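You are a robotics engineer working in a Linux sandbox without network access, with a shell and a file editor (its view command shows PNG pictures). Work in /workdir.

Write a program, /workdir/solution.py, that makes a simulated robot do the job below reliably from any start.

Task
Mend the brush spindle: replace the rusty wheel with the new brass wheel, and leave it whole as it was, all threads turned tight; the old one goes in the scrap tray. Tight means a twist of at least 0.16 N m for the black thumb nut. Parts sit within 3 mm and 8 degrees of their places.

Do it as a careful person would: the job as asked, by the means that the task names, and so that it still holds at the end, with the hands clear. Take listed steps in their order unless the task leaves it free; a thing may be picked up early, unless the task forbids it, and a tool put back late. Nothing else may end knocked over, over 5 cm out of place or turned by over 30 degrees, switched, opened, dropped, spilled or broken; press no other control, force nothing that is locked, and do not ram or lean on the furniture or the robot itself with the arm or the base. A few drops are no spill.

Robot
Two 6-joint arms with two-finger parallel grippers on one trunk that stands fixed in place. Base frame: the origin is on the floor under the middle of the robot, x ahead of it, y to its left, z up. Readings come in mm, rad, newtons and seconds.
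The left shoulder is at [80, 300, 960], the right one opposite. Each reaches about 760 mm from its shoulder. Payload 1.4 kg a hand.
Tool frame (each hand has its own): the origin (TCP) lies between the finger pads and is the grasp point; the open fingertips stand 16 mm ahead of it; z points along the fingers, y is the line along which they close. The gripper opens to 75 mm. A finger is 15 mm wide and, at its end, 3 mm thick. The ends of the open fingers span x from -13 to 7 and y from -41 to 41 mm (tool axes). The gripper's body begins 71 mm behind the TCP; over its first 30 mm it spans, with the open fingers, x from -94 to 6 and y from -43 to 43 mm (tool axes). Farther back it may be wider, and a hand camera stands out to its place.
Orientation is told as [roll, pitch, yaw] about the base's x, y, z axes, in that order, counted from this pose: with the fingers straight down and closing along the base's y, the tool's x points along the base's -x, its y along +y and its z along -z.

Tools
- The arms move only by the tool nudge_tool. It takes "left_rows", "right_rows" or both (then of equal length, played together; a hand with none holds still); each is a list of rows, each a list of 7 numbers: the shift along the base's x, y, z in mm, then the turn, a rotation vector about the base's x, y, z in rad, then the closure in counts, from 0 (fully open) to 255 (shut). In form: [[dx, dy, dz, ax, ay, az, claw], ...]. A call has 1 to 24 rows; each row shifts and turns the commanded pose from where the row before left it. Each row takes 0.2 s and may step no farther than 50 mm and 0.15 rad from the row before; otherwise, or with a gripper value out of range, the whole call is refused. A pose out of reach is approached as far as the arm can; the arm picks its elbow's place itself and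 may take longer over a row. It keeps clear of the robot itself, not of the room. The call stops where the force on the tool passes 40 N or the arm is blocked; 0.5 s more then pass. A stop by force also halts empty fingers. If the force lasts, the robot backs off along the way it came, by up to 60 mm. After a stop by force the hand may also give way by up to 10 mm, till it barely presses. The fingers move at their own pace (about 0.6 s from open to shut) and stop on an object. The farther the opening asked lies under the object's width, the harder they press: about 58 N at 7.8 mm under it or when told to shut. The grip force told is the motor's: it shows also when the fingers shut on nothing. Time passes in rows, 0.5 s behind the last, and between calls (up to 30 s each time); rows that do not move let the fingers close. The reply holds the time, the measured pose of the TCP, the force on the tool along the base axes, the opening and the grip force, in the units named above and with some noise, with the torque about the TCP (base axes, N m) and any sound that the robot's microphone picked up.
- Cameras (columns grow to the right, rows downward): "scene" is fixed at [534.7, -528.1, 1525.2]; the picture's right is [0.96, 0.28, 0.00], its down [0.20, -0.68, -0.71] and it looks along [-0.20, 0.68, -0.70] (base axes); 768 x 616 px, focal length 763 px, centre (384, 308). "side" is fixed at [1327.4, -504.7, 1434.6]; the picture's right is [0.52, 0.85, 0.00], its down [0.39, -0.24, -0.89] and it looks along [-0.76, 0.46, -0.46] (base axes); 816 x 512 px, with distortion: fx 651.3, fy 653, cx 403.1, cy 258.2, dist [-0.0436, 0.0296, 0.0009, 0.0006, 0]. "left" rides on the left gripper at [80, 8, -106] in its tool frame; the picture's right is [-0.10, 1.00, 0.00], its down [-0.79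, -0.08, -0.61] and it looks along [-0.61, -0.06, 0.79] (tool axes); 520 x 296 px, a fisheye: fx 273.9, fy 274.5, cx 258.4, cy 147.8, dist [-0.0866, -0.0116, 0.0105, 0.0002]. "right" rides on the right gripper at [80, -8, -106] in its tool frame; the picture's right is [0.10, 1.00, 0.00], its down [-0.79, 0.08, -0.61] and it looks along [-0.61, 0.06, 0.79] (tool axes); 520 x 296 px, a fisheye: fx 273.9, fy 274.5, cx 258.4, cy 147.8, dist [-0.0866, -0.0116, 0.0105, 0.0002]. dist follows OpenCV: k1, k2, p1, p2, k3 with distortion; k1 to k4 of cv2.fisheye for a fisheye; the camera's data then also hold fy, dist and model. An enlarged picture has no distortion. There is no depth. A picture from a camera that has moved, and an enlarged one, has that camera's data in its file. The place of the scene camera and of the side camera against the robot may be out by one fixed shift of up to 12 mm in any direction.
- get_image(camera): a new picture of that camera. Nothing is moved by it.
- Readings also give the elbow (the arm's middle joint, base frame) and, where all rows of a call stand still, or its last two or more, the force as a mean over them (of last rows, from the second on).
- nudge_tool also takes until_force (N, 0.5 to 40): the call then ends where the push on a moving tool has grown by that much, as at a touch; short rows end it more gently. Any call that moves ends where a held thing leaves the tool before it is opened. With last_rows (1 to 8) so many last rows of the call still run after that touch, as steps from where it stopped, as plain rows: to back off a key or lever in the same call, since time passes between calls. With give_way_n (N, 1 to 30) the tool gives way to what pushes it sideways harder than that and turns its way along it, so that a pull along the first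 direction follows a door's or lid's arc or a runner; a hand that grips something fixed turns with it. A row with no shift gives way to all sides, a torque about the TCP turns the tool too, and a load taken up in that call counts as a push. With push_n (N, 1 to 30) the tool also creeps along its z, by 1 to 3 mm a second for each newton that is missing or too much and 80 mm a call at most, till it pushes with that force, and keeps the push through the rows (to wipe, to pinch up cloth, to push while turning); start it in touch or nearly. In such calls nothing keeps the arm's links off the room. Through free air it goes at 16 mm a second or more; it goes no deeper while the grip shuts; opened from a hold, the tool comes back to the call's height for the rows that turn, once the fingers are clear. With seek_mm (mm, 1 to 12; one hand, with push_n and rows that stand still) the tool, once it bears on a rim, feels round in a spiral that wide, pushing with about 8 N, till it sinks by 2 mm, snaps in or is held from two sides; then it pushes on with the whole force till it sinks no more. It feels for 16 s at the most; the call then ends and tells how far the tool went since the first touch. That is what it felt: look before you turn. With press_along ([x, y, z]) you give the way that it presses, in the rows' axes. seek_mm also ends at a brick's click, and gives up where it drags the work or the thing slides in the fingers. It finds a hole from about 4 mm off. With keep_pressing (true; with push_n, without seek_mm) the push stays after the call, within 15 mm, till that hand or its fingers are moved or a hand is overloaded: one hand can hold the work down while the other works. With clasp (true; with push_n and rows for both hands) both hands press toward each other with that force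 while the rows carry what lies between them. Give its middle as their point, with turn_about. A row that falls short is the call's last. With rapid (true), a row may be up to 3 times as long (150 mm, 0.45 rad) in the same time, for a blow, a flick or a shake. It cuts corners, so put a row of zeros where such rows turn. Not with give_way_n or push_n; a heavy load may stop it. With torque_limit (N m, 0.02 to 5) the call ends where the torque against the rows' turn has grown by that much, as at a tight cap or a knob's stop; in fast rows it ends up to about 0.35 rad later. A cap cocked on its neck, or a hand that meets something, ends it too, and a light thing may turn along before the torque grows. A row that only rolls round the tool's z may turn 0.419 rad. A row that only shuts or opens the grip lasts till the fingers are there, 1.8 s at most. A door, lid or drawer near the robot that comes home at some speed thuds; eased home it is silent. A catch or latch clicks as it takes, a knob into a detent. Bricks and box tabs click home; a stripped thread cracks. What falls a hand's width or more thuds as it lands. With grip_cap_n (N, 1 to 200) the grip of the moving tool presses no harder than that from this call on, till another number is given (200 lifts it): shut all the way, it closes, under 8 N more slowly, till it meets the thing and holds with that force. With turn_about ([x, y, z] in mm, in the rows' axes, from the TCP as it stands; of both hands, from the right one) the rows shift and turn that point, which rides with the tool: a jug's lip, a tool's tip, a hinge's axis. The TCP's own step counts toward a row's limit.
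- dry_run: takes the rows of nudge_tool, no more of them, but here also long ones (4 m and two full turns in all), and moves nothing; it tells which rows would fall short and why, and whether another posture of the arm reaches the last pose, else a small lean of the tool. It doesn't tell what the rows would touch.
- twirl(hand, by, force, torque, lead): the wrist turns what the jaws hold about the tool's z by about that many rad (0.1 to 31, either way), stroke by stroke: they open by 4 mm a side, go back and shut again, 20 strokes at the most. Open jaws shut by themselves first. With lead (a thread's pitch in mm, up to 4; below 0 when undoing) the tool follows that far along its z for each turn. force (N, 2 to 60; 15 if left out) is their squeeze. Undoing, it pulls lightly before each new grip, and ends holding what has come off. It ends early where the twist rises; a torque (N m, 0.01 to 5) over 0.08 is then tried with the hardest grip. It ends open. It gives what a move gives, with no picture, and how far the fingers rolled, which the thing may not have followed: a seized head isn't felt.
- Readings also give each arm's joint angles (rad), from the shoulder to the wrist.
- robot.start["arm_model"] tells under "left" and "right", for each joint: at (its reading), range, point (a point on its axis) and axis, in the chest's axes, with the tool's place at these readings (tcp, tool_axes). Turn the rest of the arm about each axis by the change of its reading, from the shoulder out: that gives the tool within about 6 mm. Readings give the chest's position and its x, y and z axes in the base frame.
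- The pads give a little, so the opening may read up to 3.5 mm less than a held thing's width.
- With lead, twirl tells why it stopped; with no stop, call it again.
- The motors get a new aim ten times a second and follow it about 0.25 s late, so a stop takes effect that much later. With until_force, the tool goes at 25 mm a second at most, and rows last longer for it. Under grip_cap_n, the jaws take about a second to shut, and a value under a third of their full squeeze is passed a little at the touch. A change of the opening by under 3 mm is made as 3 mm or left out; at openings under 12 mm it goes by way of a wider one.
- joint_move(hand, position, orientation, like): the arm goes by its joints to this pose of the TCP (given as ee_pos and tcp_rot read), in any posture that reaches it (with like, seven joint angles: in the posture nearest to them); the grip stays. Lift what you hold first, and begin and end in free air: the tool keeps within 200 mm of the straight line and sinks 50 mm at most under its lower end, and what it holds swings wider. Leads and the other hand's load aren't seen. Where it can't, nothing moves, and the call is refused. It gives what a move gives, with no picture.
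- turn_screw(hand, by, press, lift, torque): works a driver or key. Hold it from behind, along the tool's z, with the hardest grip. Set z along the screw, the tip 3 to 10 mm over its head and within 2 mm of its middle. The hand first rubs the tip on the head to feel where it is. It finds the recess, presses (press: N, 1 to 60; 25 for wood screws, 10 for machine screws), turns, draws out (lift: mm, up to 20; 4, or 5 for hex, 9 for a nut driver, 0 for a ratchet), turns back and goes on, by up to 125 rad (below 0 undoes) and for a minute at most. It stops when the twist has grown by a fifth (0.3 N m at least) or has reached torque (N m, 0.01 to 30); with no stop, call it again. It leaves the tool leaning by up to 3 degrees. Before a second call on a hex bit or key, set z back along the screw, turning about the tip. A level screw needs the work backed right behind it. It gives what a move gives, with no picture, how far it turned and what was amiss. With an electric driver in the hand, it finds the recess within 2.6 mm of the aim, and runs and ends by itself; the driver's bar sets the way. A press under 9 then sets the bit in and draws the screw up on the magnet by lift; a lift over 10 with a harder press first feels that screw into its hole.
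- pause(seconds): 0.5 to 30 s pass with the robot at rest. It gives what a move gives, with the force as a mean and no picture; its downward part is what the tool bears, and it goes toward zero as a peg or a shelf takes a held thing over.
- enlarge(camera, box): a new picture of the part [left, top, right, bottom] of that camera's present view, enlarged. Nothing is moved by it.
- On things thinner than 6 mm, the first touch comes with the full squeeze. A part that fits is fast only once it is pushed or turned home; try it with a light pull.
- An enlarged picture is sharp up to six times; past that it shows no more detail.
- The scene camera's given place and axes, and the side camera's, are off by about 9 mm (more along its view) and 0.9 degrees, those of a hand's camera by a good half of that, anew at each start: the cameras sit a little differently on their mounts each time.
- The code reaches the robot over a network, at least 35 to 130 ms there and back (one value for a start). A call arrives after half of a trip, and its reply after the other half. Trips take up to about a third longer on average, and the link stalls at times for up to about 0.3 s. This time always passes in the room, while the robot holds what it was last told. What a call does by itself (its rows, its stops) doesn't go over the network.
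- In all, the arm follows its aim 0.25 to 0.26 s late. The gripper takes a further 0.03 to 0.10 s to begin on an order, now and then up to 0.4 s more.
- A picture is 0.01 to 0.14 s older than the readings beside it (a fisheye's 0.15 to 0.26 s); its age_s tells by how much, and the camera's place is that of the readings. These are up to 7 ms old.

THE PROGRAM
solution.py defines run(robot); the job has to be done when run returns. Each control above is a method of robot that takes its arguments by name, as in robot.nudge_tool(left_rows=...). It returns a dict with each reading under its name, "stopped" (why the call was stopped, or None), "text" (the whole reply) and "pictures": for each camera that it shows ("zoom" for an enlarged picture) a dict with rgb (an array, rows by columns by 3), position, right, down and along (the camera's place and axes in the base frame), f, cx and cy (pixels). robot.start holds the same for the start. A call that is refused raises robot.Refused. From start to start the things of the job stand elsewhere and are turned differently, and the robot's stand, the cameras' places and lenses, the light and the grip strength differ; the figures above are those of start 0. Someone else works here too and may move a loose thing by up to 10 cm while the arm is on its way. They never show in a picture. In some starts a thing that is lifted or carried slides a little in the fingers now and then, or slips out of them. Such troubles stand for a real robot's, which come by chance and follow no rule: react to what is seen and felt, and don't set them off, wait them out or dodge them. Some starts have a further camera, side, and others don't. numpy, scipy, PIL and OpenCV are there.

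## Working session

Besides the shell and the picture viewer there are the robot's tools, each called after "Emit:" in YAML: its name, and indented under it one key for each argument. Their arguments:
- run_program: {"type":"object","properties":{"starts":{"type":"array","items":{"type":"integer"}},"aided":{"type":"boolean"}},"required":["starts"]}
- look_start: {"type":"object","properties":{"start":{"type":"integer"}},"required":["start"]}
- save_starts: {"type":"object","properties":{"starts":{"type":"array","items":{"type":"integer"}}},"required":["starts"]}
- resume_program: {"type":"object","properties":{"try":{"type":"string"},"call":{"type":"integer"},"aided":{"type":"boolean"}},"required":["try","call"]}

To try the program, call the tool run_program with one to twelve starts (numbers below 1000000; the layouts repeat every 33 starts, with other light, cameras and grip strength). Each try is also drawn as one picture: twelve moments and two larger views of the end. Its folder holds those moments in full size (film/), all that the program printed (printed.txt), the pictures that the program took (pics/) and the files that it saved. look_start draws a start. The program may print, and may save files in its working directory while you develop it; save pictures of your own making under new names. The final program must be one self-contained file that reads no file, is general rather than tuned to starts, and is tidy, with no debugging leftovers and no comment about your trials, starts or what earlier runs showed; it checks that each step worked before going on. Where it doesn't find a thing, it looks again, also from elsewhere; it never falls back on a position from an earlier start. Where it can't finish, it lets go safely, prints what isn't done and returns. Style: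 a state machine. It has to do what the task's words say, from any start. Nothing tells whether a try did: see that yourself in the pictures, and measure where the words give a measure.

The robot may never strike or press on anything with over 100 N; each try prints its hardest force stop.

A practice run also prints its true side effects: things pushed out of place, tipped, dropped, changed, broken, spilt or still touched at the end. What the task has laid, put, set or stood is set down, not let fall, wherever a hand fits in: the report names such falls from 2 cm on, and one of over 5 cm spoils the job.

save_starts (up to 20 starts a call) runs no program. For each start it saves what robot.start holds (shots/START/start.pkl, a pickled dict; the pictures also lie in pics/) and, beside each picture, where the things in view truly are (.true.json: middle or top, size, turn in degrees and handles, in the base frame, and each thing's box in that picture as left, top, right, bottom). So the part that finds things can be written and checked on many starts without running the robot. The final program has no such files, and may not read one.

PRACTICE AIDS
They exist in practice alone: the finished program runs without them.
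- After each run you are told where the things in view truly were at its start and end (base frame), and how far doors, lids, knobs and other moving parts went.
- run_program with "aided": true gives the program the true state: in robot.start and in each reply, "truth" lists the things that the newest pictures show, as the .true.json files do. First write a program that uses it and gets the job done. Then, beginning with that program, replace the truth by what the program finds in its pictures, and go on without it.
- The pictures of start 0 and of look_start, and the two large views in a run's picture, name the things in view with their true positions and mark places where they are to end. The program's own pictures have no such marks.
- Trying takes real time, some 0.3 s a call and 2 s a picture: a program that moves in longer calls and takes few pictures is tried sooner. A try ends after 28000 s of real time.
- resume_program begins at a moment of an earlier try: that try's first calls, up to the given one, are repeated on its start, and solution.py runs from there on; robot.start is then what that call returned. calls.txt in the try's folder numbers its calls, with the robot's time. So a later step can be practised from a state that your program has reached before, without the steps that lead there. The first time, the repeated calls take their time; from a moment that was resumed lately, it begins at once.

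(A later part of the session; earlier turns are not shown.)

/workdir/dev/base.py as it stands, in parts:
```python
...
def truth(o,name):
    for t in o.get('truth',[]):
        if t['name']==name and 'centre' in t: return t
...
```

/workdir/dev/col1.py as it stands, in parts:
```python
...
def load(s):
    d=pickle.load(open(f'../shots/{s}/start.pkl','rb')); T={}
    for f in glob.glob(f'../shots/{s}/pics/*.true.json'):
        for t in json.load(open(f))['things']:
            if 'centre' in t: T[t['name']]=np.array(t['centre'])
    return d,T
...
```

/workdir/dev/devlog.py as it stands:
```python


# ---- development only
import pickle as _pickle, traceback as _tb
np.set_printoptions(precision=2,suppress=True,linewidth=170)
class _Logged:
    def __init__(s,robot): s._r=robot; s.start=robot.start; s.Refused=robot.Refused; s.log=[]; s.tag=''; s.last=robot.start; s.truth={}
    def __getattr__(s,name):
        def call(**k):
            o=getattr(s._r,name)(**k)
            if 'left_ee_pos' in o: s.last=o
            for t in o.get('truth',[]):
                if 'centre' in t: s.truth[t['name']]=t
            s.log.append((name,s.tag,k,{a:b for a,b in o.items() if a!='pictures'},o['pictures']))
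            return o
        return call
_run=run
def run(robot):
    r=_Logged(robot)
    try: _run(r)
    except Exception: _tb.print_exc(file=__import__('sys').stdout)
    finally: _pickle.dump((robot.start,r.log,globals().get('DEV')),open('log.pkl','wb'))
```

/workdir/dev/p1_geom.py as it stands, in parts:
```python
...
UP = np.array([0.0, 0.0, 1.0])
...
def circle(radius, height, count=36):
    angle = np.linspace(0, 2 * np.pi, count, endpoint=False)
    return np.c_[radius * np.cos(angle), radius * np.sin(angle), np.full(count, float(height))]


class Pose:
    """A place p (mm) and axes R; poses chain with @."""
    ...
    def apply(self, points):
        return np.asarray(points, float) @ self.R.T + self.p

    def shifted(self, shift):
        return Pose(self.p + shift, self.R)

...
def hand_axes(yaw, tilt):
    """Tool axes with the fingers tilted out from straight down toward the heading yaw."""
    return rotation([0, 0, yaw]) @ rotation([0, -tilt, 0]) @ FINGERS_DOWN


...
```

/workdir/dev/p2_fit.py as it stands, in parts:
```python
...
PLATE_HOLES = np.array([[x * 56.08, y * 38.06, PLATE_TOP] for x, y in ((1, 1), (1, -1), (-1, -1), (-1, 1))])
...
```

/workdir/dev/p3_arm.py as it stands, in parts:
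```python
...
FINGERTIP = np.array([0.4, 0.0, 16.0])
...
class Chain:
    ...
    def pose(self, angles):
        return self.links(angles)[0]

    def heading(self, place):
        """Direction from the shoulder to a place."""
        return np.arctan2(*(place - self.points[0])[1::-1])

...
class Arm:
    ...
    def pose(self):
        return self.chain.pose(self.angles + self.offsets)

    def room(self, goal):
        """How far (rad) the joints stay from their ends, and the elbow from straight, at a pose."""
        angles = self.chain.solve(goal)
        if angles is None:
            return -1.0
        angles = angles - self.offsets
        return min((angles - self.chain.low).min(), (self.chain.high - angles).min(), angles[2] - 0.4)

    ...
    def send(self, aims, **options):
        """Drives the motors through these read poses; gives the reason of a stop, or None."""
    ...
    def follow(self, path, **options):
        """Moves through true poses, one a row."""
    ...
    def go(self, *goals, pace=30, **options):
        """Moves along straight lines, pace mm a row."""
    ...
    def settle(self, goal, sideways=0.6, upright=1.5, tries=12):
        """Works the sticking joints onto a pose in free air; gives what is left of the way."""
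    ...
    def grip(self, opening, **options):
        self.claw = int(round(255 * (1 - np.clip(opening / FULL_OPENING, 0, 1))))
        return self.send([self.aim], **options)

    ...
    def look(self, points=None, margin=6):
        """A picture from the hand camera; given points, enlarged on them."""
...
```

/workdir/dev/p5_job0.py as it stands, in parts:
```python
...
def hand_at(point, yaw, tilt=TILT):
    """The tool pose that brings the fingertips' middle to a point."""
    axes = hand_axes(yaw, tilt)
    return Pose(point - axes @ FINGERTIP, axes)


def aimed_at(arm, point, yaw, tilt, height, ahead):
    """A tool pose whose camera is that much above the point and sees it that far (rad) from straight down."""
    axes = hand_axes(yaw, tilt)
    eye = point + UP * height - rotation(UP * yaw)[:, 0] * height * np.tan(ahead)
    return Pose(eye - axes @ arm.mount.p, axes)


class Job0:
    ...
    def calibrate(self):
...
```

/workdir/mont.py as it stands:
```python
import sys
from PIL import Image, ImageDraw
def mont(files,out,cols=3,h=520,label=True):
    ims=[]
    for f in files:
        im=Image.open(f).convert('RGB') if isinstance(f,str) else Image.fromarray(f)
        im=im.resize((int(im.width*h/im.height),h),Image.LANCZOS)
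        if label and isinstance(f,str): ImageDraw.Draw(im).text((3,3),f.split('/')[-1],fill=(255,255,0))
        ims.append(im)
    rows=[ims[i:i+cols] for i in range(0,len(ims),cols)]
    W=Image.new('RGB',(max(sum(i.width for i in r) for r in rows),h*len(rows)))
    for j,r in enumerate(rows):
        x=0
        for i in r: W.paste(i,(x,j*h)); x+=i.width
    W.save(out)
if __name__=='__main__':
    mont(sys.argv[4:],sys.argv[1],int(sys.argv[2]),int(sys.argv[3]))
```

Emit:
run_program:
  starts: [0]
  aided: true

```text
start 0: the program ran to its end; ended at 129 s after 107 calls; force stops 0; side effects: none; picture: runs/007_start0/film.png
truly, at the start (base frame, mm): brass wheel middle [326.0, 192.0, 756.0], turned -11.0 degrees; red scouring wheel middle [445.0, 226.0, 832.0], turned -45.0 degrees; silver clamp flange middle [445.0, 226.0, 845.0], turned -45.0 degrees; black thumb nut middle [445.0, 226.0, 860.0], turned -45.0 degrees; rusty wheel middle [445.0, 226.0, 818.0], turned -45.0 degrees; scrap tray top [547.0, -78.0, 744.0], turned -44.0 degrees; funnel middle [438.0, -509.0, 872.0], turned -5.0 degrees; dark hardboard middle [364.0, 272.0, 744.0], turned -45.0 degrees; scrap tray middle [547.0, -78.0, 751.0], turned -44.0 degrees; green brush spindle middle [445.0, 226.0, 804.0], turned -45.0 degrees; waste jar middle [615.0, -573.0, 884.0], turned -55.0 degrees; lid middle [615.0, -573.0, 954.0], turned -55.0 degrees; brush spindle leaflet middle [518.0, 545.0, 873.0], turned -47.0 degrees
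truly, at the end (base frame, mm): brass wheel middle [326.0, 192.0, 756.0], turned -11.0 degrees; red scouring wheel middle [446.0, 226.0, 832.0], turned -45.0 degrees; silver clamp flange middle [446.0, 226.0, 845.0], turned -45.0 degrees; black thumb nut middle [446.0, 226.0, 863.0], turned -38.0 degrees; rusty wheel middle [446.0, 226.0, 818.0], turned -45.0 degrees; scrap tray top [547.0, -78.0, 744.0], turned -44.0 degrees; green brush spindle middle [446.0, 226.0, 804.0], turned -45.0 degrees; dark hardboard middle [364.0, 272.0, 744.0], turned -45.0 degrees; brush spindle leaflet middle [518.0, 545.0, 873.0], turned -47.0 degrees; funnel middle [438.0, -509.0, 872.0], turned -5.0 degrees; folded grey t-shirt middle [721.0, 66.0, 771.0], turned -44.0 degrees; scrap tray middle [547.0, -78.0, 751.0], turned -44.0 degrees; folded grey t-shirt middle [725.0, 58.0, 750.0], turned -46.0 degrees
0.05] [0.14 0.22 0.36] [0.06 0.25 0.75] 32.5
2 [('nut', [446.0, 226.0, 862.0], -132.0, 0), ('spindle', [446.0, 226.0, 804.0], -45.0, 0)] 
[-0.3  -0.11 -0.22 -0.    0.   -0.  ]
grip 32.5 21.6 [-0.4 -0.6 -0.9] [-0.01  0.01 -0.02] [-0.45 -0.31 -0.05]
   None [-0.9  0.9 -0.4] [ 0.02  0.01 -0.07] [-0.62 -0.62 -0.13] [ 0.03 -0.35  0.36] 32.5
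   None [ 0.3  0.4 -0.4] [-0.01  0.02 -0.05] [-0.59 -0.99  0.31] [ 0.33 -0.11  0.66] 32.5
   None [-0.7  0.7  1.3] [-0.02  0.1  -0.04] [-0.39 -0.53 -0.02] [0.22 0.2  0.79] 32.5
3 [('nut', [446.0, 226.0, 862.0], -41.0, 0), ('spindle', [446.0, 226.0, 804.0], -45.0, 0)] 
[ 0.21  0.07  0.25  0.   -0.    0.  ]
grip 32.5 21.5 [ 0.1 -0.1  0.1] [ 0.04 -0.04  0.02] [-0.42 -0.07  0.6 ]
   None [0. 1. 2.] [-0.02  0.04 -0.04] [-0.36 -1.05  0.72] [ 0.09 -0.05  0.51] 32.5
   None [1.4 0.4 2.6] [-0.02  0.02 -0.09] [-0.1  -0.35  1.13] [0.23 0.17 0.51] 32.5
   None [-2.4  0.8 -0.1] [ 0.12 -0.09 -0.12] [-0.06 -0.12  0.98] [0.19 0.25 0.79] 32.5
4 [('nut', [446.0, 226.0, 862.0], 50.0, 0), ('spindle', [446.0, 226.0, 804.0], -45.0, 0)] 
[-0.18  0.11  0.52 -0.01  0.01 -0.01]
grip 32.5 20.2 [ 0.9  0.4 -0.1] [-0.01 -0.06  0.05] [ 0.22 -1.07  0.23]
   None [1.5 0.3 3.1] [ 0.06  0.07 -0.04] [ 0.72 -0.82  0.48] [-0.02 -0.1   0.66] 32.5
   None [2.6 0.2 2.3] [-0.04  0.04 -0.07] [ 0.78 -0.18  0.76] [0.01 0.05 0.34] 32.5
   None [ 1.5 -0.4  3.2] [-0.04 -0.06 -0.07] [0.48 0.05 0.97] [-0.04  0.44  0.63] 32.5
5 [('nut', [446.0, 226.0, 863.0], 140.0, 0), ('spindle', [446.0, 226.0, 804.0], -45.0, 0)] 
[ 0.11  0.18  0.15  0.   -0.    0.  ]
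grip 32.6 21.6 [-1.  -0.1  0. ] [-0.04  0.01  0.02] [-0.46 -0.61 -0.05]
   None [2.1 0.3 2.3] [-0.02  0.02 -0.01] [-0.52 -0.01  0.26] [ 0.   -0.39  0.42] 32.6
   None [ 2.6 -1.   2. ] [ 0.11  0.06 -0.03] [-0.4  -0.24  0.47] [ 0.22 -0.23  0.4 ] 32.6
   None [ 2.3 -0.2  0.2] [ 0.   -0.05 -0.05] [-0.11  0.69  0.56] [ 0.36 -0.07  0.33] 32.5
6 [('nut', [446.0, 226.0, 863.0], -129.0, 0), ('spindle', [446.0, 226.0, 804.0], -45.0, 0)] 
[-0.07 -0.    1.23 -0.01  0.   -0.  ]
grip 32.6 20.6 [ 1.1 -0.7 -0.3] [ 0.02 -0.02  0.02] [-0.76 -0.38 -0.58]
   None [ 4.8 -0.6  0.6] [-0.09  0.17 -0.06] [-0.48 -0.63 -0.21] [ 0.03 -0.14  0.51] 32.6
   None [-2.4  1.8  0.3] [ 0.1  -0.1  -0.07] [-0.7  -0.28 -0.7 ] [ 0.33 -0.22  0.66] 32.6
   None [ 1.7 -0.5  1.2] [ 0.   -0.03 -0.03] [-0.18  0.86 -0.16] [0.16 0.06 0.06] 32.6
7 [('nut', [446.0, 226.0, 863.0], -38.0, 0), ('spindle', [446.0, 226.0, 804.0], -45.0, 0)] 
[ 0.02 -0.12  0.69 -0.    0.    0.  ]
```

```bash
cd /workdir/runs/007_start0; head -45 printed.txt; ls pics; python3 ../../mont.py /tmp/m.png 4 400 $(ls pics/*zoom*.png | head -16)
```

```text
spindle from left [431.35 230.11 739.  ]
room 0.5568160303609828 [331.33 240.64 941.62]
fingers True
100 1.0 [449.79 209.86 752.55] 0.01 [-0.41 -0.59 -0.48 -0.58 -4.21  0.77] [-1.38  3.22  0.83]
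room 0.4789400289935499 [373.87 158.27 941.65]
150 1.0 [452.84 211.7  751.86] 0.09 [ 0.01 -0.03 -0.86 -0.83 -3.49  3.14] [-1.21  3.55  1.02]
room 0.4984975984584439 [388.49 277.05 941.19]
124 1.0 [451.78 213.22 750.19] 0.61 [-0.   -0.13 -0.42 -1.03 -3.34  3.54] [-1.17  3.83  1.14]
room 0.7195295646347892 [294.9  235.67 930.32]
fingers True
103 1.0 [452.09 213.12 749.36] 0.64 [ 0.   -0.06 -0.3  -1.22 -3.34  3.56] [-1.14  3.86  1.17]
room 0.3691442986694864 [413.04 209.5  933.66]
96 1.0 [451.87 213.73 748.73] 0.7 [-0.01 -0.11 -0.1  -1.38 -3.32  3.76] [-1.11  3.76  1.17]
room 0.36063637919243074 [412.82 147.42 928.23]
153 1.0 [451.91 213.43 747.85] 0.86 [ 0.   -0.07  0.07 -1.6  -3.31  3.71] [-1.12  3.91  1.2 ]
room 0.39959732072891785 [421.17 284.02 927.38]
98 1.0 [451.92 213.75 747.41] 0.77 [ 0.   -0.03  0.13 -1.67 -3.26  3.81] [-1.14  3.99  1.21]
true [('nut', [445.0, 226.0, 860.0], -45.0, 0), ('spindle', [445.0, 226.0, 804.0], -45.0, 0)]
-2.0 -0.03; -1.75 0.23; -1.5 0.47; -1.25 0.55; -1.0 0.62; -0.75 0.69; -0.5 0.73; -0.25 0.76; 0.0 0.77; 0.25 0.76; 0.5 0.73; 0.75 0.69; 1.0 0.62; 1.25 0.55; 1.5 0.47; 1.75 0.36; 2.0 0.1; 
[-0.43  0.08 -0.25  0.    0.    0.  ]
[-0.3  -0.22  1.35  0.   -0.    0.  ]
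grip 32.6 22.5 [ 0.  -0.2  1. ] [ 0.05  0.   -0.09] [-0.78 -0.83 -1.34]
   None [-1.4  0.5  1.2] [ 0.05 -0.05 -0.05] [-0.87 -0.85 -1.03] [ 0.09 -0.45  0.61] 32.6
   None [0.  0.9 2.4] [-0.08  0.02 -0.09] [-0.66 -0.96 -0.95] [ 0.22 -0.34  0.63] 32.6
   None [-2.9  0.8 -0.9] [-0.08 -0.16 -0.07] [-0.48 -0.2  -0.98] [ 0.24 -0.2   0.45] 32.6
0 [('nut', [445.0, 226.0, 861.0], 46.0, 0), ('spindle', [445.0, 226.0, 804.0], -45.0, 0)] allow a turn about the tool's z of: [2.967, -1.222]
chest position: [0.0, -0.2, 960.0]
chest axes: [[1.0, 0.0, 0.0], [0.0, 1.0, 0.0], [0.0, 0.0, 1.0]]
[-0.38 -0.1  -0.08 -0.01  0.01 -0.  ]
grip 32.3 21.0 [-0.4  0.   0.8] [-0.07 -0.03  0.01] [-0.2  -0.83  0.69]
   None [-2.9  0.5  1.6] [ 0.17  0.06 -0.06] [0.39 0.14 0.65] [ 0.21 -0.05  0.42] 32.3
   None [-2.7  1.9  0.8] [ 0.22  0.15 -0.05] [ 0.06 -0.76  0.91] [0.23 0.06 0.63] 32.3
   None [-3.   1.7 -0.4] [-0.02 -0.09 -0.09] [0.   0.36 0.82] [0.03 0.08 0.43] 32.3
1 [('nut', [446.0, 226.0, 861.0], 137.0, 0), ('spindle', [446.0, 226.0, 804.0], -45.0, 0)] 
[-0.41 -0.12  0.01  0.    0.01 -0.  ]
grip 32.5 21.5 [-0.3  0.1  0.8] [-0.05 -0.03 -0.03] [-0.21 -0.72 -0.03]
   None [0.5 0.3 0.2] [-0.02  0.05 -0.06] [ 0.   -0.65  0.4 ] [ 0.07 -0.15  0.8 ] 32.5
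   None [1.  0.2 2.3] [ 0.03  0.04 -0.06] [ 0.36 -0.7   0.56] [0.01 0.06 0.57] 32.5
   None [-1.2 -0.4  1.3] [ 0.15  0.17 -0.05] [0.14 0.22 0.36] [0.06 0.25 0.75] 32.5
2 [('nut', [446.0, 226.0, 862.0], -132.0, 0), ('spindle', [446.0, 226.0, 804.0], -45.0, 0)] 
[-0.3  -0.11 -0.22 -0.    0.   -0.  ]
grip 32.5 21.6 [-0.4 -0.6 -0.9] [-0.01  0.01 -0.02] [-0.45 -0.31 -0.05]
   None [-0.9  0.9 -0.4] [ 0.02  0.01 -0.07] [-0.62 -0.62 -0.13] [ 0.03 -0.35  0.36] 32.5
   None [ 0.3  0.4 -0.4] [-0.01  0.02 -0.05] [-0.59 -0.99  0.31] [ 0.33 -0.11  0.66] 32.5
   None [-0.7  0.7  1.3] [-0.02  0.1  -0.04] [-0.39 -0.53 -0.02] [0.22 0.2  0.79] 32.5
000_left.json
000_left.png
000_right.json
000_right.png
000_scene.json
000_scene.png
000_side.json
000_side.png
002_left.json
002_left.png
003_zoom.json
003_zoom.png
006_zoom.json
006_zoom.png
007_zoom.json
007_zoom.png
011_zoom.json
011_zoom.png
014_zoom.json
014_zoom.png
018_zoom.json
018_zoom.png
019_zoom.json
019_zoom.png
022_zoom.json
022_zoom.png
026_zoom.json
026_zoom.png
030_zoom.json
030_zoom.png
035_zoom.json
035_zoom.png
039_zoom.json
039_zoom.png
047_zoom.json
047_zoom.png
057_zoom.json
057_zoom.png
067_zoom.json
067_zoom.png
078_zoom.json
078_zoom.png
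092_zoom.json
092_zoom.png
102_zoom.json
102_zoom.png
114_zoom.json
114_zoom.png
124_zoom.json
124_zoom.png
```

View /tmp/m.png

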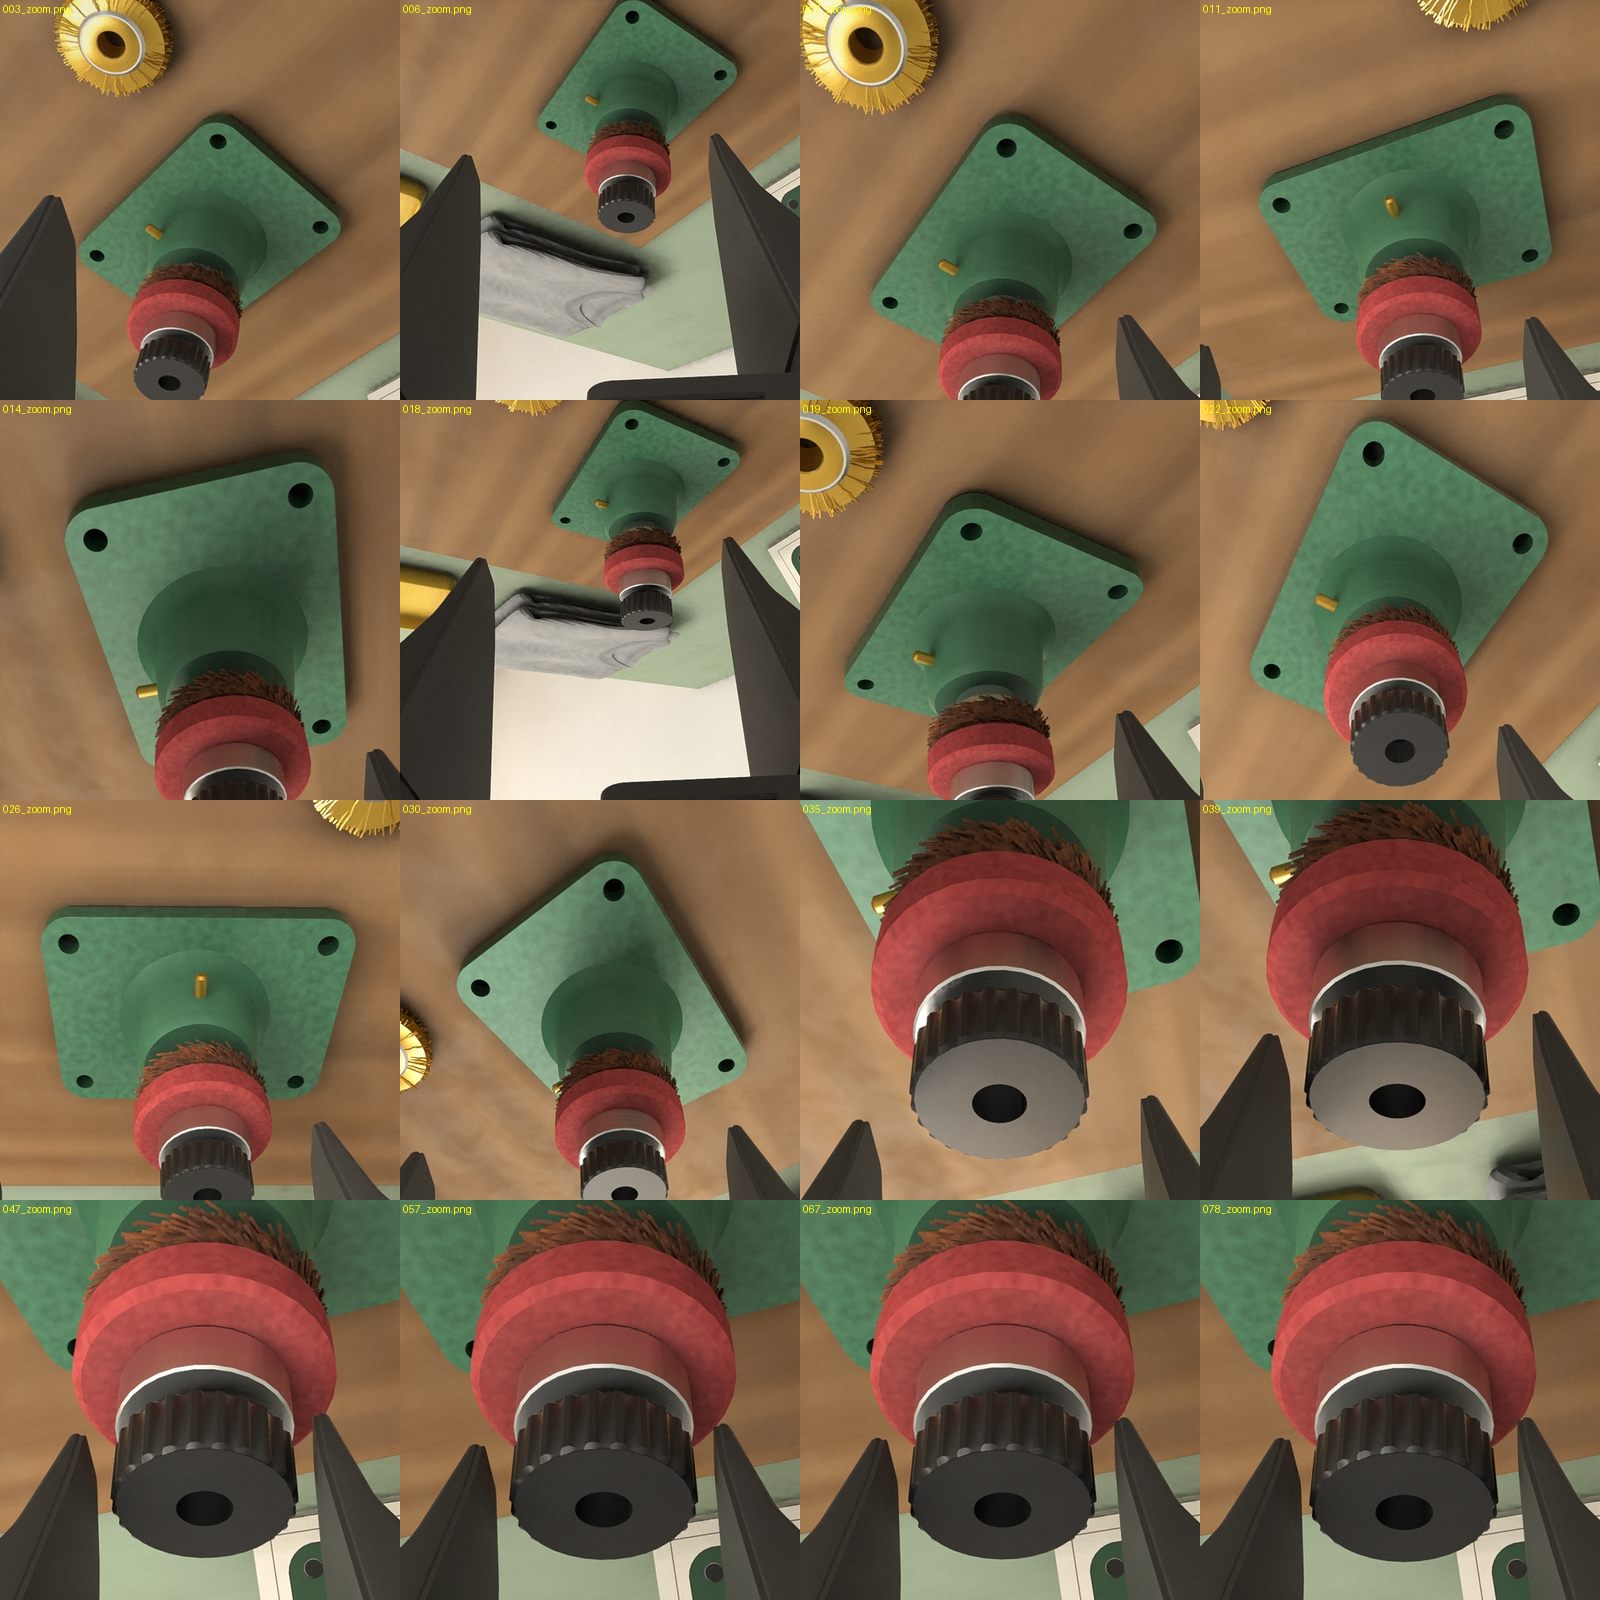

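```bash
cd /workdir/dev; cat > exp5.py <<'E'

DEV={}
def show(robot,names=('black thumb nut','green brush spindle')):
    return [(n.split()[0],robot.truth[n]['centre'],robot.truth[n]['yaw'],robot.truth[n]['tilt']) for n in names if n in robot.truth]
def snap(robot,L,tag,pts=None):
    robot.tag=tag; L.send([L.aim]); v=L.look(pts); DEV.setdefault('views',[]).append((tag,v.lens,v.pose.p,v.pose.R,L.pose.p,L.pose.R,L.opening,dict(robot.truth))); robot.tag=''
def run(robot):
    J=Job0(robot); L=J.left; Rr=J.right
    Rr.go(Pose([300,-250,1000],hand_axes(0,0)),pace=45)
    J.calibrate()
    S=J.spindle; h=L.chain.heading(S.p)
    DEV.update(S=(S.p,S.R),offsets=L.offsets,mount=(L.mount.p,L.mount.R))
    tip=S.p+UP*106
    A=1.2; y0=h-A
    L.grip(50)
    L.go(hand_at(tip+UP*50,y0)); L.go(hand_at(tip+UP*22,y0),pace=10); L.settle(hand_at(tip+UP*22,y0))
    L.go(hand_at(tip,y0),pace=6); L.settle(hand_at(tip,y0))
    for k in range(20):
        L.grip(0,grip_cap_n=25); L.send([L.aim]*3)
        t0=L.pose.apply(FINGERTIP)-tip
        path=[hand_at(tip+UP*a*1.5/6.283,y0+a) for a in np.linspace(0,2*A,19)[1:]]
        st=L.follow(path); tip=tip+UP*2*A*1.5/6.283
        a=(t0,L.pose.apply(FINGERTIP)-tip,L.force,L.moment)
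        b=None
        if k>=9:
            L.send([L.aim.shifted(UP*3),L.aim.shifted(UP*6)]+[L.aim.shifted(UP*6)]*2); b=(L.pose.apply(FINGERTIP)-tip,L.force)
        snap(robot,L,'stroke%d'%k,L.pose.apply(circle(35,9)))
        print(k,st,*a,b,show(robot))
        if k>=9:
            if robot.truth['black thumb nut']['centre'][2]>=870: break
            L.send([L.aim.shifted(-UP*6)])
        L.grip(44)
        L.go(hand_at(tip,y0)); L.settle(hand_at(tip,y0))
    B=lambda a,b:S.apply([a-90,b-25,0]) if abs(S.R[0,0]-.707)<.2 else S.apply([90-a,25-b,0])
    parts=[('nut','black thumb nut',None,B(-40,70),34),('flange','silver clamp flange',90,B(-50,-20),36),('red','red scouring wheel',76,B(-140,40),56),('rusty','rusty wheel',62,B(150,-110),56)]
    for name,full,z,spot,D in parts:
        if z is not None:
            tip=S.p+UP*(z+4); L.grip(D+16)
            L.go(hand_at(S.p+UP*150,h)); snap(robot,L,name+'_above',S.apply(np.r_[circle(35,60),circle(35,110)]))
            L.go(hand_at(S.p+UP*125,h),pace=10); L.settle(hand_at(S.p+UP*125,h))
            L.go(hand_at(tip,h),pace=6); print(name,L.settle(hand_at(tip,h)))
            snap(robot,L,name+'_around',L.pose.apply(circle(38,9)))
            L.grip(0,grip_cap_n=25); L.send([L.aim]*3); print('opening',L.opening,robot.last['left_gripper_force'])
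            snap(robot,L,name+'_gripped',L.pose.apply(circle(38,9)))
        P=L.pose; st=L.go(P.shifted(UP*(S.p[2]+150-P.apply(FINGERTIP)[2])),pace=6); print('lifted',st,L.force,L.opening)
        snap(robot,L,name+'_lifted',L.pose.apply(circle(38,9))); print(show(robot,(full,'green brush spindle')))
        y=L.chain.heading(spot)
        L.go(hand_at(spot+UP*150,y),hand_at(spot+UP*25,y)); snap(robot,L,name+'_low',L.pose.apply(circle(38,9))); print(show(robot,(full,)))
        for dz in [14,10,6,4,2,0,-2,-4]:
            st=L.go(hand_at(spot+UP*dz,y),pace=6); print('  down',dz,st,L.pose.apply(FINGERTIP)-spot,L.force)
        L.grip(D+16); snap(robot,L,name+'_set',L.pose.apply(circle(38,9))); print(show(robot,(full,)))
        L.go(hand_at(spot+UP*45,y),pace=10); snap(robot,L,name+'_45',spot+circle(38,7))
        L.go(hand_at(spot+UP*150,y)); snap(robot,L,name+'_150',spot+circle(38,7)); snap(robot,L,name+'_150full')
    L.grip(75)
    for turn,tilt,height,ahead in [(0,.26,230,.75),(.8,.26,230,.6),(0,.26,200,.55)]:
        L.go(aimed_at(L,S.p,h+turn,tilt,height+15,ahead)); snap(robot,L,'bare',S.apply(np.r_[circle(30,50),circle(20,112)])); snap(robot,L,'bareplate',S.apply(np.r_[PLATE_HOLES*[1.3,1.3,1],circle(10,112)]))
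    c=B(-40,0)
    for turn,tilt,height,ahead in [(0,0,350,.45),(0,.26,350,.5),(1.2,.26,330,.7)]:
        g=aimed_at(L,c,L.chain.heading(c)+turn,tilt,height,ahead); print(L.room(g))
        if L.room(g)>0: L.go(g); snap(robot,L,'overview')
E
cat p1_geom.py p2_fit.py p3_arm.py p5_job0.py exp5.py devlog.py > ../solution.py
```

```text
(no output)
```

Emit:
run_program:
  starts: [0]
  aided: true

```text
start 0: the program ran to its end; ended at 417 s after 358 calls; force stops 0; side effects: none; picture: runs/008_start0/film.png
truly, at the start (base frame, mm): brass wheel middle [326.0, 192.0, 756.0], turned -11.0 degrees; red scouring wheel middle [445.0, 226.0, 832.0], turned -45.0 degrees; silver clamp flange middle [445.0, 226.0, 845.0], turned -45.0 degrees; black thumb nut middle [445.0, 226.0, 860.0], turned -45.0 degrees; rusty wheel middle [445.0, 226.0, 818.0], turned -45.0 degrees; scrap tray top [547.0, -78.0, 744.0], turned -44.0 degrees; funnel middle [438.0, -509.0, 872.0], turned -5.0 degrees; dark hardboard middle [364.0, 272.0, 744.0], turned -45.0 degrees; scrap tray middle [547.0, -78.0, 751.0], turned -44.0 degrees; green brush spindle middle [445.0, 226.0, 804.0], turned -45.0 degrees; waste jar middle [615.0, -573.0, 884.0], turned -55.0 degrees; lid middle [615.0, -573.0, 954.0], turned -55.0 degrees; brush spindle leaflet middle [518.0, 545.0, 873.0], turned -47.0 degrees
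truly, at the end (base frame, mm): brass wheel middle [326.0, 192.0, 756.0], turned -11.0 degrees; red scouring wheel middle [302.0, 398.0, 756.0], turned -12.0 degrees; silver clamp flange middle [319.0, 291.0, 755.0], turned -36.0 degrees; black thumb nut middle [391.0, 349.0, 758.0], turned 26.0 degrees; rusty wheel middle [397.0, 88.0, 756.0], turned -66.0 degrees; scrap tray top [547.0, -78.0, 744.0], turned -44.0 degrees; green brush spindle middle [446.0, 226.0, 804.0], turned -45.0 degrees; dark hardboard middle [364.0, 272.0, 744.0], turned -45.0 degrees; funnel middle [438.0, -509.0, 872.0], turned -5.0 degrees; scrap tray middle [547.0, -78.0, 751.0], turned -44.0 degrees
10 None [ 2.95 -0.67 12.46] [ 0.1 -0.9  0.5]
  down 6 None [ 2.73 -0.78  8.27] [ 1.2  0.6 -0.2]
  down 4 None [ 2.1  -1.09  6.67] [-1.1 -0.3  0.6]
  down 2 None [2.33 0.12 4.1 ] [-1.5 -0.4  0.7]
  down 0 None [ 2.73 -0.57  4.2 ] [ 0.1 -0.6  4.2]
  down -2 None [ 2.62 -0.28  3.99] [-1.2  0.7  6.6]
  down -4 None [ 2.74 -0.38  4.01] [0.1 0.4 7.1]
[('black', [391.0, 349.0, 758.0], 26.0, 0)]
flange [-0.54  0.04  1.19 -0.   -0.   -0.  ]
opening 35.1 22.4
lifted None [ 1.   0.  -0.2] 35.1
[('silver', [446.0, 226.0, 896.0], -45.0, 1), ('green', [446.0, 226.0, 804.0], -45.0, 0)]
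[('silver', [319.0, 291.0, 777.0], -36.0, 0)]
  down 14 None [ 1.81 -1.96 14.05] [-0.1  0.1  0.6]
  down 10 None [ 2.11 -1.76 10.76] [ 0.2 -0.7 -0.7]
  down 6 None [ 1.66 -2.27  6.58] [ 1.  -0.3 -0.3]
  down 4 None [ 2.21 -1.86  5.41] [-0.3 -0.4 -1. ]
  down 2 None [ 2.09 -1.85  3.31] [-0.1 -0.4  1. ]
  down 0 None [ 2.09 -1.75  3.31] [-0.2 -0.1  3.8]
  down -2 None [ 2.17 -2.17  3.21] [-2.7  0.9  7.3]
  down -4 None [ 2.11 -1.68  3.05] [-2.8  0.5 10. ]
[('silver', [319.0, 291.0, 755.0], -36.0, 0)]
red [-0.09 -0.68  1.47 -0.   -0.    0.  ]
opening 55.2 22.4
lifted None [-0.4 -0.3 -0.7] 55.2
[('red', [448.0, 226.0, 899.0], -45.0, 1), ('green', [446.0, 226.0, 804.0], -45.0, 0)]
[('red', [300.0, 398.0, 779.0], -12.0, 1)]
  down 14 None [ 2.95 -0.79 15.7 ] [-0.6 -0.4  1.4]
  down 10 None [ 3.03 -1.01 11.12] [ 2.  -0.3 -0.9]
  down 6 None [ 3.3  -1.55  7.85] [ 0.6 -0.3  0.3]
  down 4 None [ 2.97 -1.33  5.23] [-1.1 -0.2 -0.2]
  down 2 None [ 3.89 -1.03  3.16] [-0.3  0.   2.2]
  down 0 None [ 3.89 -0.93  3.16] [0.2 0.4 3.5]
  down -2 None [ 3.89 -0.72  2.87] [ 1.  -0.4  6.7]
  down -4 None [ 4.21 -1.02  2.69] [-1.   0.1  9.9]
[('red', [302.0, 398.0, 756.0], -12.0, 0)]
rusty [ 0.07 -0.19  0.4   0.   -0.    0.  ]
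opening 55.0 21.5
lifted None [ 0.1 -0.3 -1.8] 55.0
[('rusty', [447.0, 226.0, 896.0], -45.0, 1), ('green', [446.0, 226.0, 804.0], -45.0, 0)]
[('rusty', [397.0, 88.0, 776.0], -66.0, 0)]
  down 14 None [ 2.96 -1.96 16.32] [ 0.9 -1.   0.5]
  down 10 None [ 2.72 -1.94 11.11] [ 3.2 -3.4 -1.5]
  down 6 None [ 3.55 -2.26  8.25] [ 0.4 -0.4  0.6]
  down 4 None [ 3.44 -2.46  6.26] [ 0.3 -0.7 -0.6]
  down 2 None [ 3.31 -2.24  5.73] [ 0.1 -0.4  2. ]
  down 0 None [ 3.42 -1.94  5.63] [-0.8  0.3  3.5]
  down -2 None [ 3.21 -2.14  5.54] [0.2 0.2 4.5]
  down -4 None [ 2.69 -2.95  5.35] [-0.1  1.5  6.3]
[('rusty', [397.0, 88.0, 756.0], -66.0, 0)]
0.12792098190076273
0.2246601464776512
0.030318916890941017
```

```bash
cd /workdir/runs/008_start0; sed -n 18,44p printed.txt | cut -c1-260; python3 - <<'E'
import pickle,sys
sys.path.insert(0,'/workdir')
from mont import mont
from PIL import Image, ImageDraw
import numpy as np
st,log,D=pickle.load(open('log.pkl','rb'))
def lab(v):
    im=Image.fromarray(v[1]['rgb']); ImageDraw.Draw(im).text((3,3),v[0],fill=(255,255,0)); return np.array(im)
V=D['views']; print([v[0] for v in V])
sel=[v for v in V if v[0].startswith(('nut','flange')) and 'full' not in v[0]]
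mont([lab(v) for v in [V[12],V[13],V[14]]+sel],'/tmp/m1.png',4,400)
sel=[v for v in V if v[0].startswith(('red','rusty')) and 'full' not in v[0]]
mont([lab(v) for v in sel],'/tmp/m2.png',4,400)
sel=[v for v in V if v[0].startswith(('bare'))]
mont([lab(v) for v in sel],'/tmp/m3.png',3,520)
sel=[v for v in V if v[0].startswith(('over')) or 'full' in v[0]]
mont([lab(v) for v in sel],'/tmp/m4.png',3,296)
E
```

```text
0 None [-1.24  0.35 -1.1 ] [-1.55 -1.01 -1.52] [-4.7  2.4 -1.3] [-0.18 -0.1  -0.07] None [('black', [446.0, 226.0, 861.0], 92.0, 0), ('green', [445.0, 226.0, 804.0], -45.0, 0)]
1 None [-0.98 -0.8  -0.62] [-0.42  0.02 -0.65] [-0.7  0.5 -0.1] [-0.04  0.04 -0.02] None [('black', [445.0, 226.0, 862.0], -131.0, 0), ('green', [446.0, 226.0, 804.0], -45.0, 0)]
2 None [-1.04  0.23 -0.53] [-0.68 -0.59 -0.05] [ 0.6 -0.9  1.4] [-0.15 -0.02 -0.09] None [('black', [446.0, 226.0, 862.0], 7.0, 0), ('green', [446.0, 226.0, 804.0], -45.0, 0)]
3 None [-0.9  -0.84  0.67] [-0.21  0.34  1.2 ] [-2.4  1.5 -1.1] [-0.06  0.   -0.07] None [('black', [446.0, 226.0, 863.0], 143.0, 0), ('green', [446.0, 226.0, 804.0], -45.0, 0)]
4 None [-1.07 -0.08 -1.06] [-0.89 -0.6  -0.79] [ 1.9 -0.5  1.2] [-0.08  0.04  0.01] None [('black', [446.0, 226.0, 863.0], -79.0, 0), ('green', [446.0, 226.0, 804.0], -45.0, 0)]
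5 None [-0.57 -0.58  0.55] [-0.35  0.41  0.73] [-0.7  0.1  0.2] [ 0.03  0.06 -0.05] None [('black', [446.0, 226.0, 864.0], 58.0, 0), ('green', [446.0, 226.0, 804.0], -45.0, 0)]
6 None [-1.    0.28 -0.57] [-1.34 -0.82 -0.46] [-3.3  2.4 -1.8] [-0.14 -0.21 -0.06] None [('black', [446.0, 226.0, 864.0], -166.0, 0), ('green', [446.0, 226.0, 804.0], -45.0, 0)]
7 None [-0.79 -0.17 -0.2 ] [-0.37 -0.38 -0.12] [-4.1  1.6 -1. ] [-0.14 -0.25 -0.03] None [('black', [446.0, 226.0, 865.0], -28.0, 0), ('green', [446.0, 226.0, 804.0], -45.0, 0)]
8 None [-0.74 -0.82 -1.32] [-0.45 -0.13 -1.08] [-2.1  0.6  0.4] [-0.09 -0.06 -0.08] None [('black', [446.0, 226.0, 866.0], 108.0, 0), ('green', [446.0, 226.0, 804.0], -45.0, 0)]
9 None [-0.87  0.15 -0.26] [-0.57  0.   -0.16] [-4.5  1.5 -2.1] [-0.02 -0.1  -0.06] (array([-0.9 , -0.46,  0.41]), array([-2.4,  1. , -5.4])) [('black', [446.0, 226.0, 866.0], -114.0, 0), ('green', [446.0, 226.0, 804.0], -45.0, 0)]
10 None [-0.85 -0.05 -0.03] [-0.46 -0.63  0.27] [2.2 0.1 1.1] [-0.13  0.   -0.07] (array([-0.85, -0.76,  0.2 ]), array([-1.6,  1.8, -4.5])) [('black', [446.0, 226.0, 867.0], 23.0, 0), ('green', [446.0, 226.0, 804.0], -45.0, 0)]
11 None [-0.99  0.26  0.47] [-0.54 -0.87  0.54] [0.6 1.4 0.9] [-0.18 -0.08 -0.05] (array([-0.77, -0.88,  0.63]), array([-1.6,  1.2, -3.7])) [('black', [446.0, 226.0, 867.0], 162.0, 0), ('green', [446.0, 226.0, 804.0], -45.0, 0)]
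12 None [-0.85 -0.4  -0.24] [-0.43 -0.79 -0.04] [1.8 0.8 0.6] [-0.06  0.12 -0.06] (array([-0.62, -0.55, -0.12]), array([-2.2,  1.3, -3.3])) [('black', [446.0, 226.0, 868.0], -61.0, 0), ('green', [446.0, 226.0, 804.0], -45.0, 0)]
13 None [-0.74  0.5   0.09] [-0.95 -2.1  -0.06] [-4.9  2.5 -1.2] [ 0.02 -0.06 -0.05] (array([ 0.62, -1.99,  4.25]), array([-0.2,  0.5, -1.6])) [('black', [447.0, 225.0, 873.0], 76.0, 1), ('green', [446.0, 226.0, 804.0], -45.0, 0)]
lifted None [ 1.1  0.3 -1.1] 32.5
[('black', [448.0, 224.0, 900.0], 75.0, 2), ('green', [446.0, 226.0, 804.0], -45.0, 0)]
[('black', [390.0, 349.0, 781.0], 26.0, 1)]
  down 14 None [ 2.66 -0.77 15.84] [-1.8  0.2  0.6]
  down 10 None [ 2.95 -0.67 12.46] [ 0.1 -0.9  0.5]
  down 6 None [ 2.73 -0.78  8.27] [ 1.2  0.6 -0.2]
  down 4 None [ 2.1  -1.09  6.67] [-1.1 -0.3  0.6]
  down 2 None [2.33 0.12 4.1 ] [-1.5 -0.4  0.7]
  down 0 None [ 2.73 -0.57  4.2 ] [ 0.1 -0.6  4.2]
  down -2 None [ 2.62 -0.28  3.99] [-1.2  0.7  6.6]
  down -4 None [ 2.74 -0.38  4.01] [0.1 0.4 7.1]
[('black', [391.0, 349.0, 758.0], 26.0, 0)]
flange [-0.54  0.04  1.19 -0.   -0.   -0.  ]
['stroke0', 'stroke1', 'stroke2', 'stroke3', 'stroke4', 'stroke5', 'stroke6', 'stroke7', 'stroke8', 'stroke9', 'stroke10', 'stroke11', 'stroke12', 'stroke13', 'nut_lifted', 'nut_low', 'nut_set', 'nut_45', 'nut_150', 'nut_150full', 'flange_above', 'flange_around', 'flange_gripped', 'flange_lifted', 'flange_low', 'flange_set', 'flange_45', 'flange_150', 'flange_150full', 'red_above', 'red_around', 'red_gripped', 'red_lifted', 'red_low', 'red_set', 'red_45', 'red_150', 'red_150full', 'rusty_above', 'rusty_around', 'rusty_gripped', 'rusty_lifted', 'rusty_low', 'rusty_set', 'rusty_45', 'rusty_150', 'rusty_150full', 'bare', 'bareplate', 'bare', 'bareplate', 'bare', 'bareplate',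 'overview', 'overview', 'overview']
```

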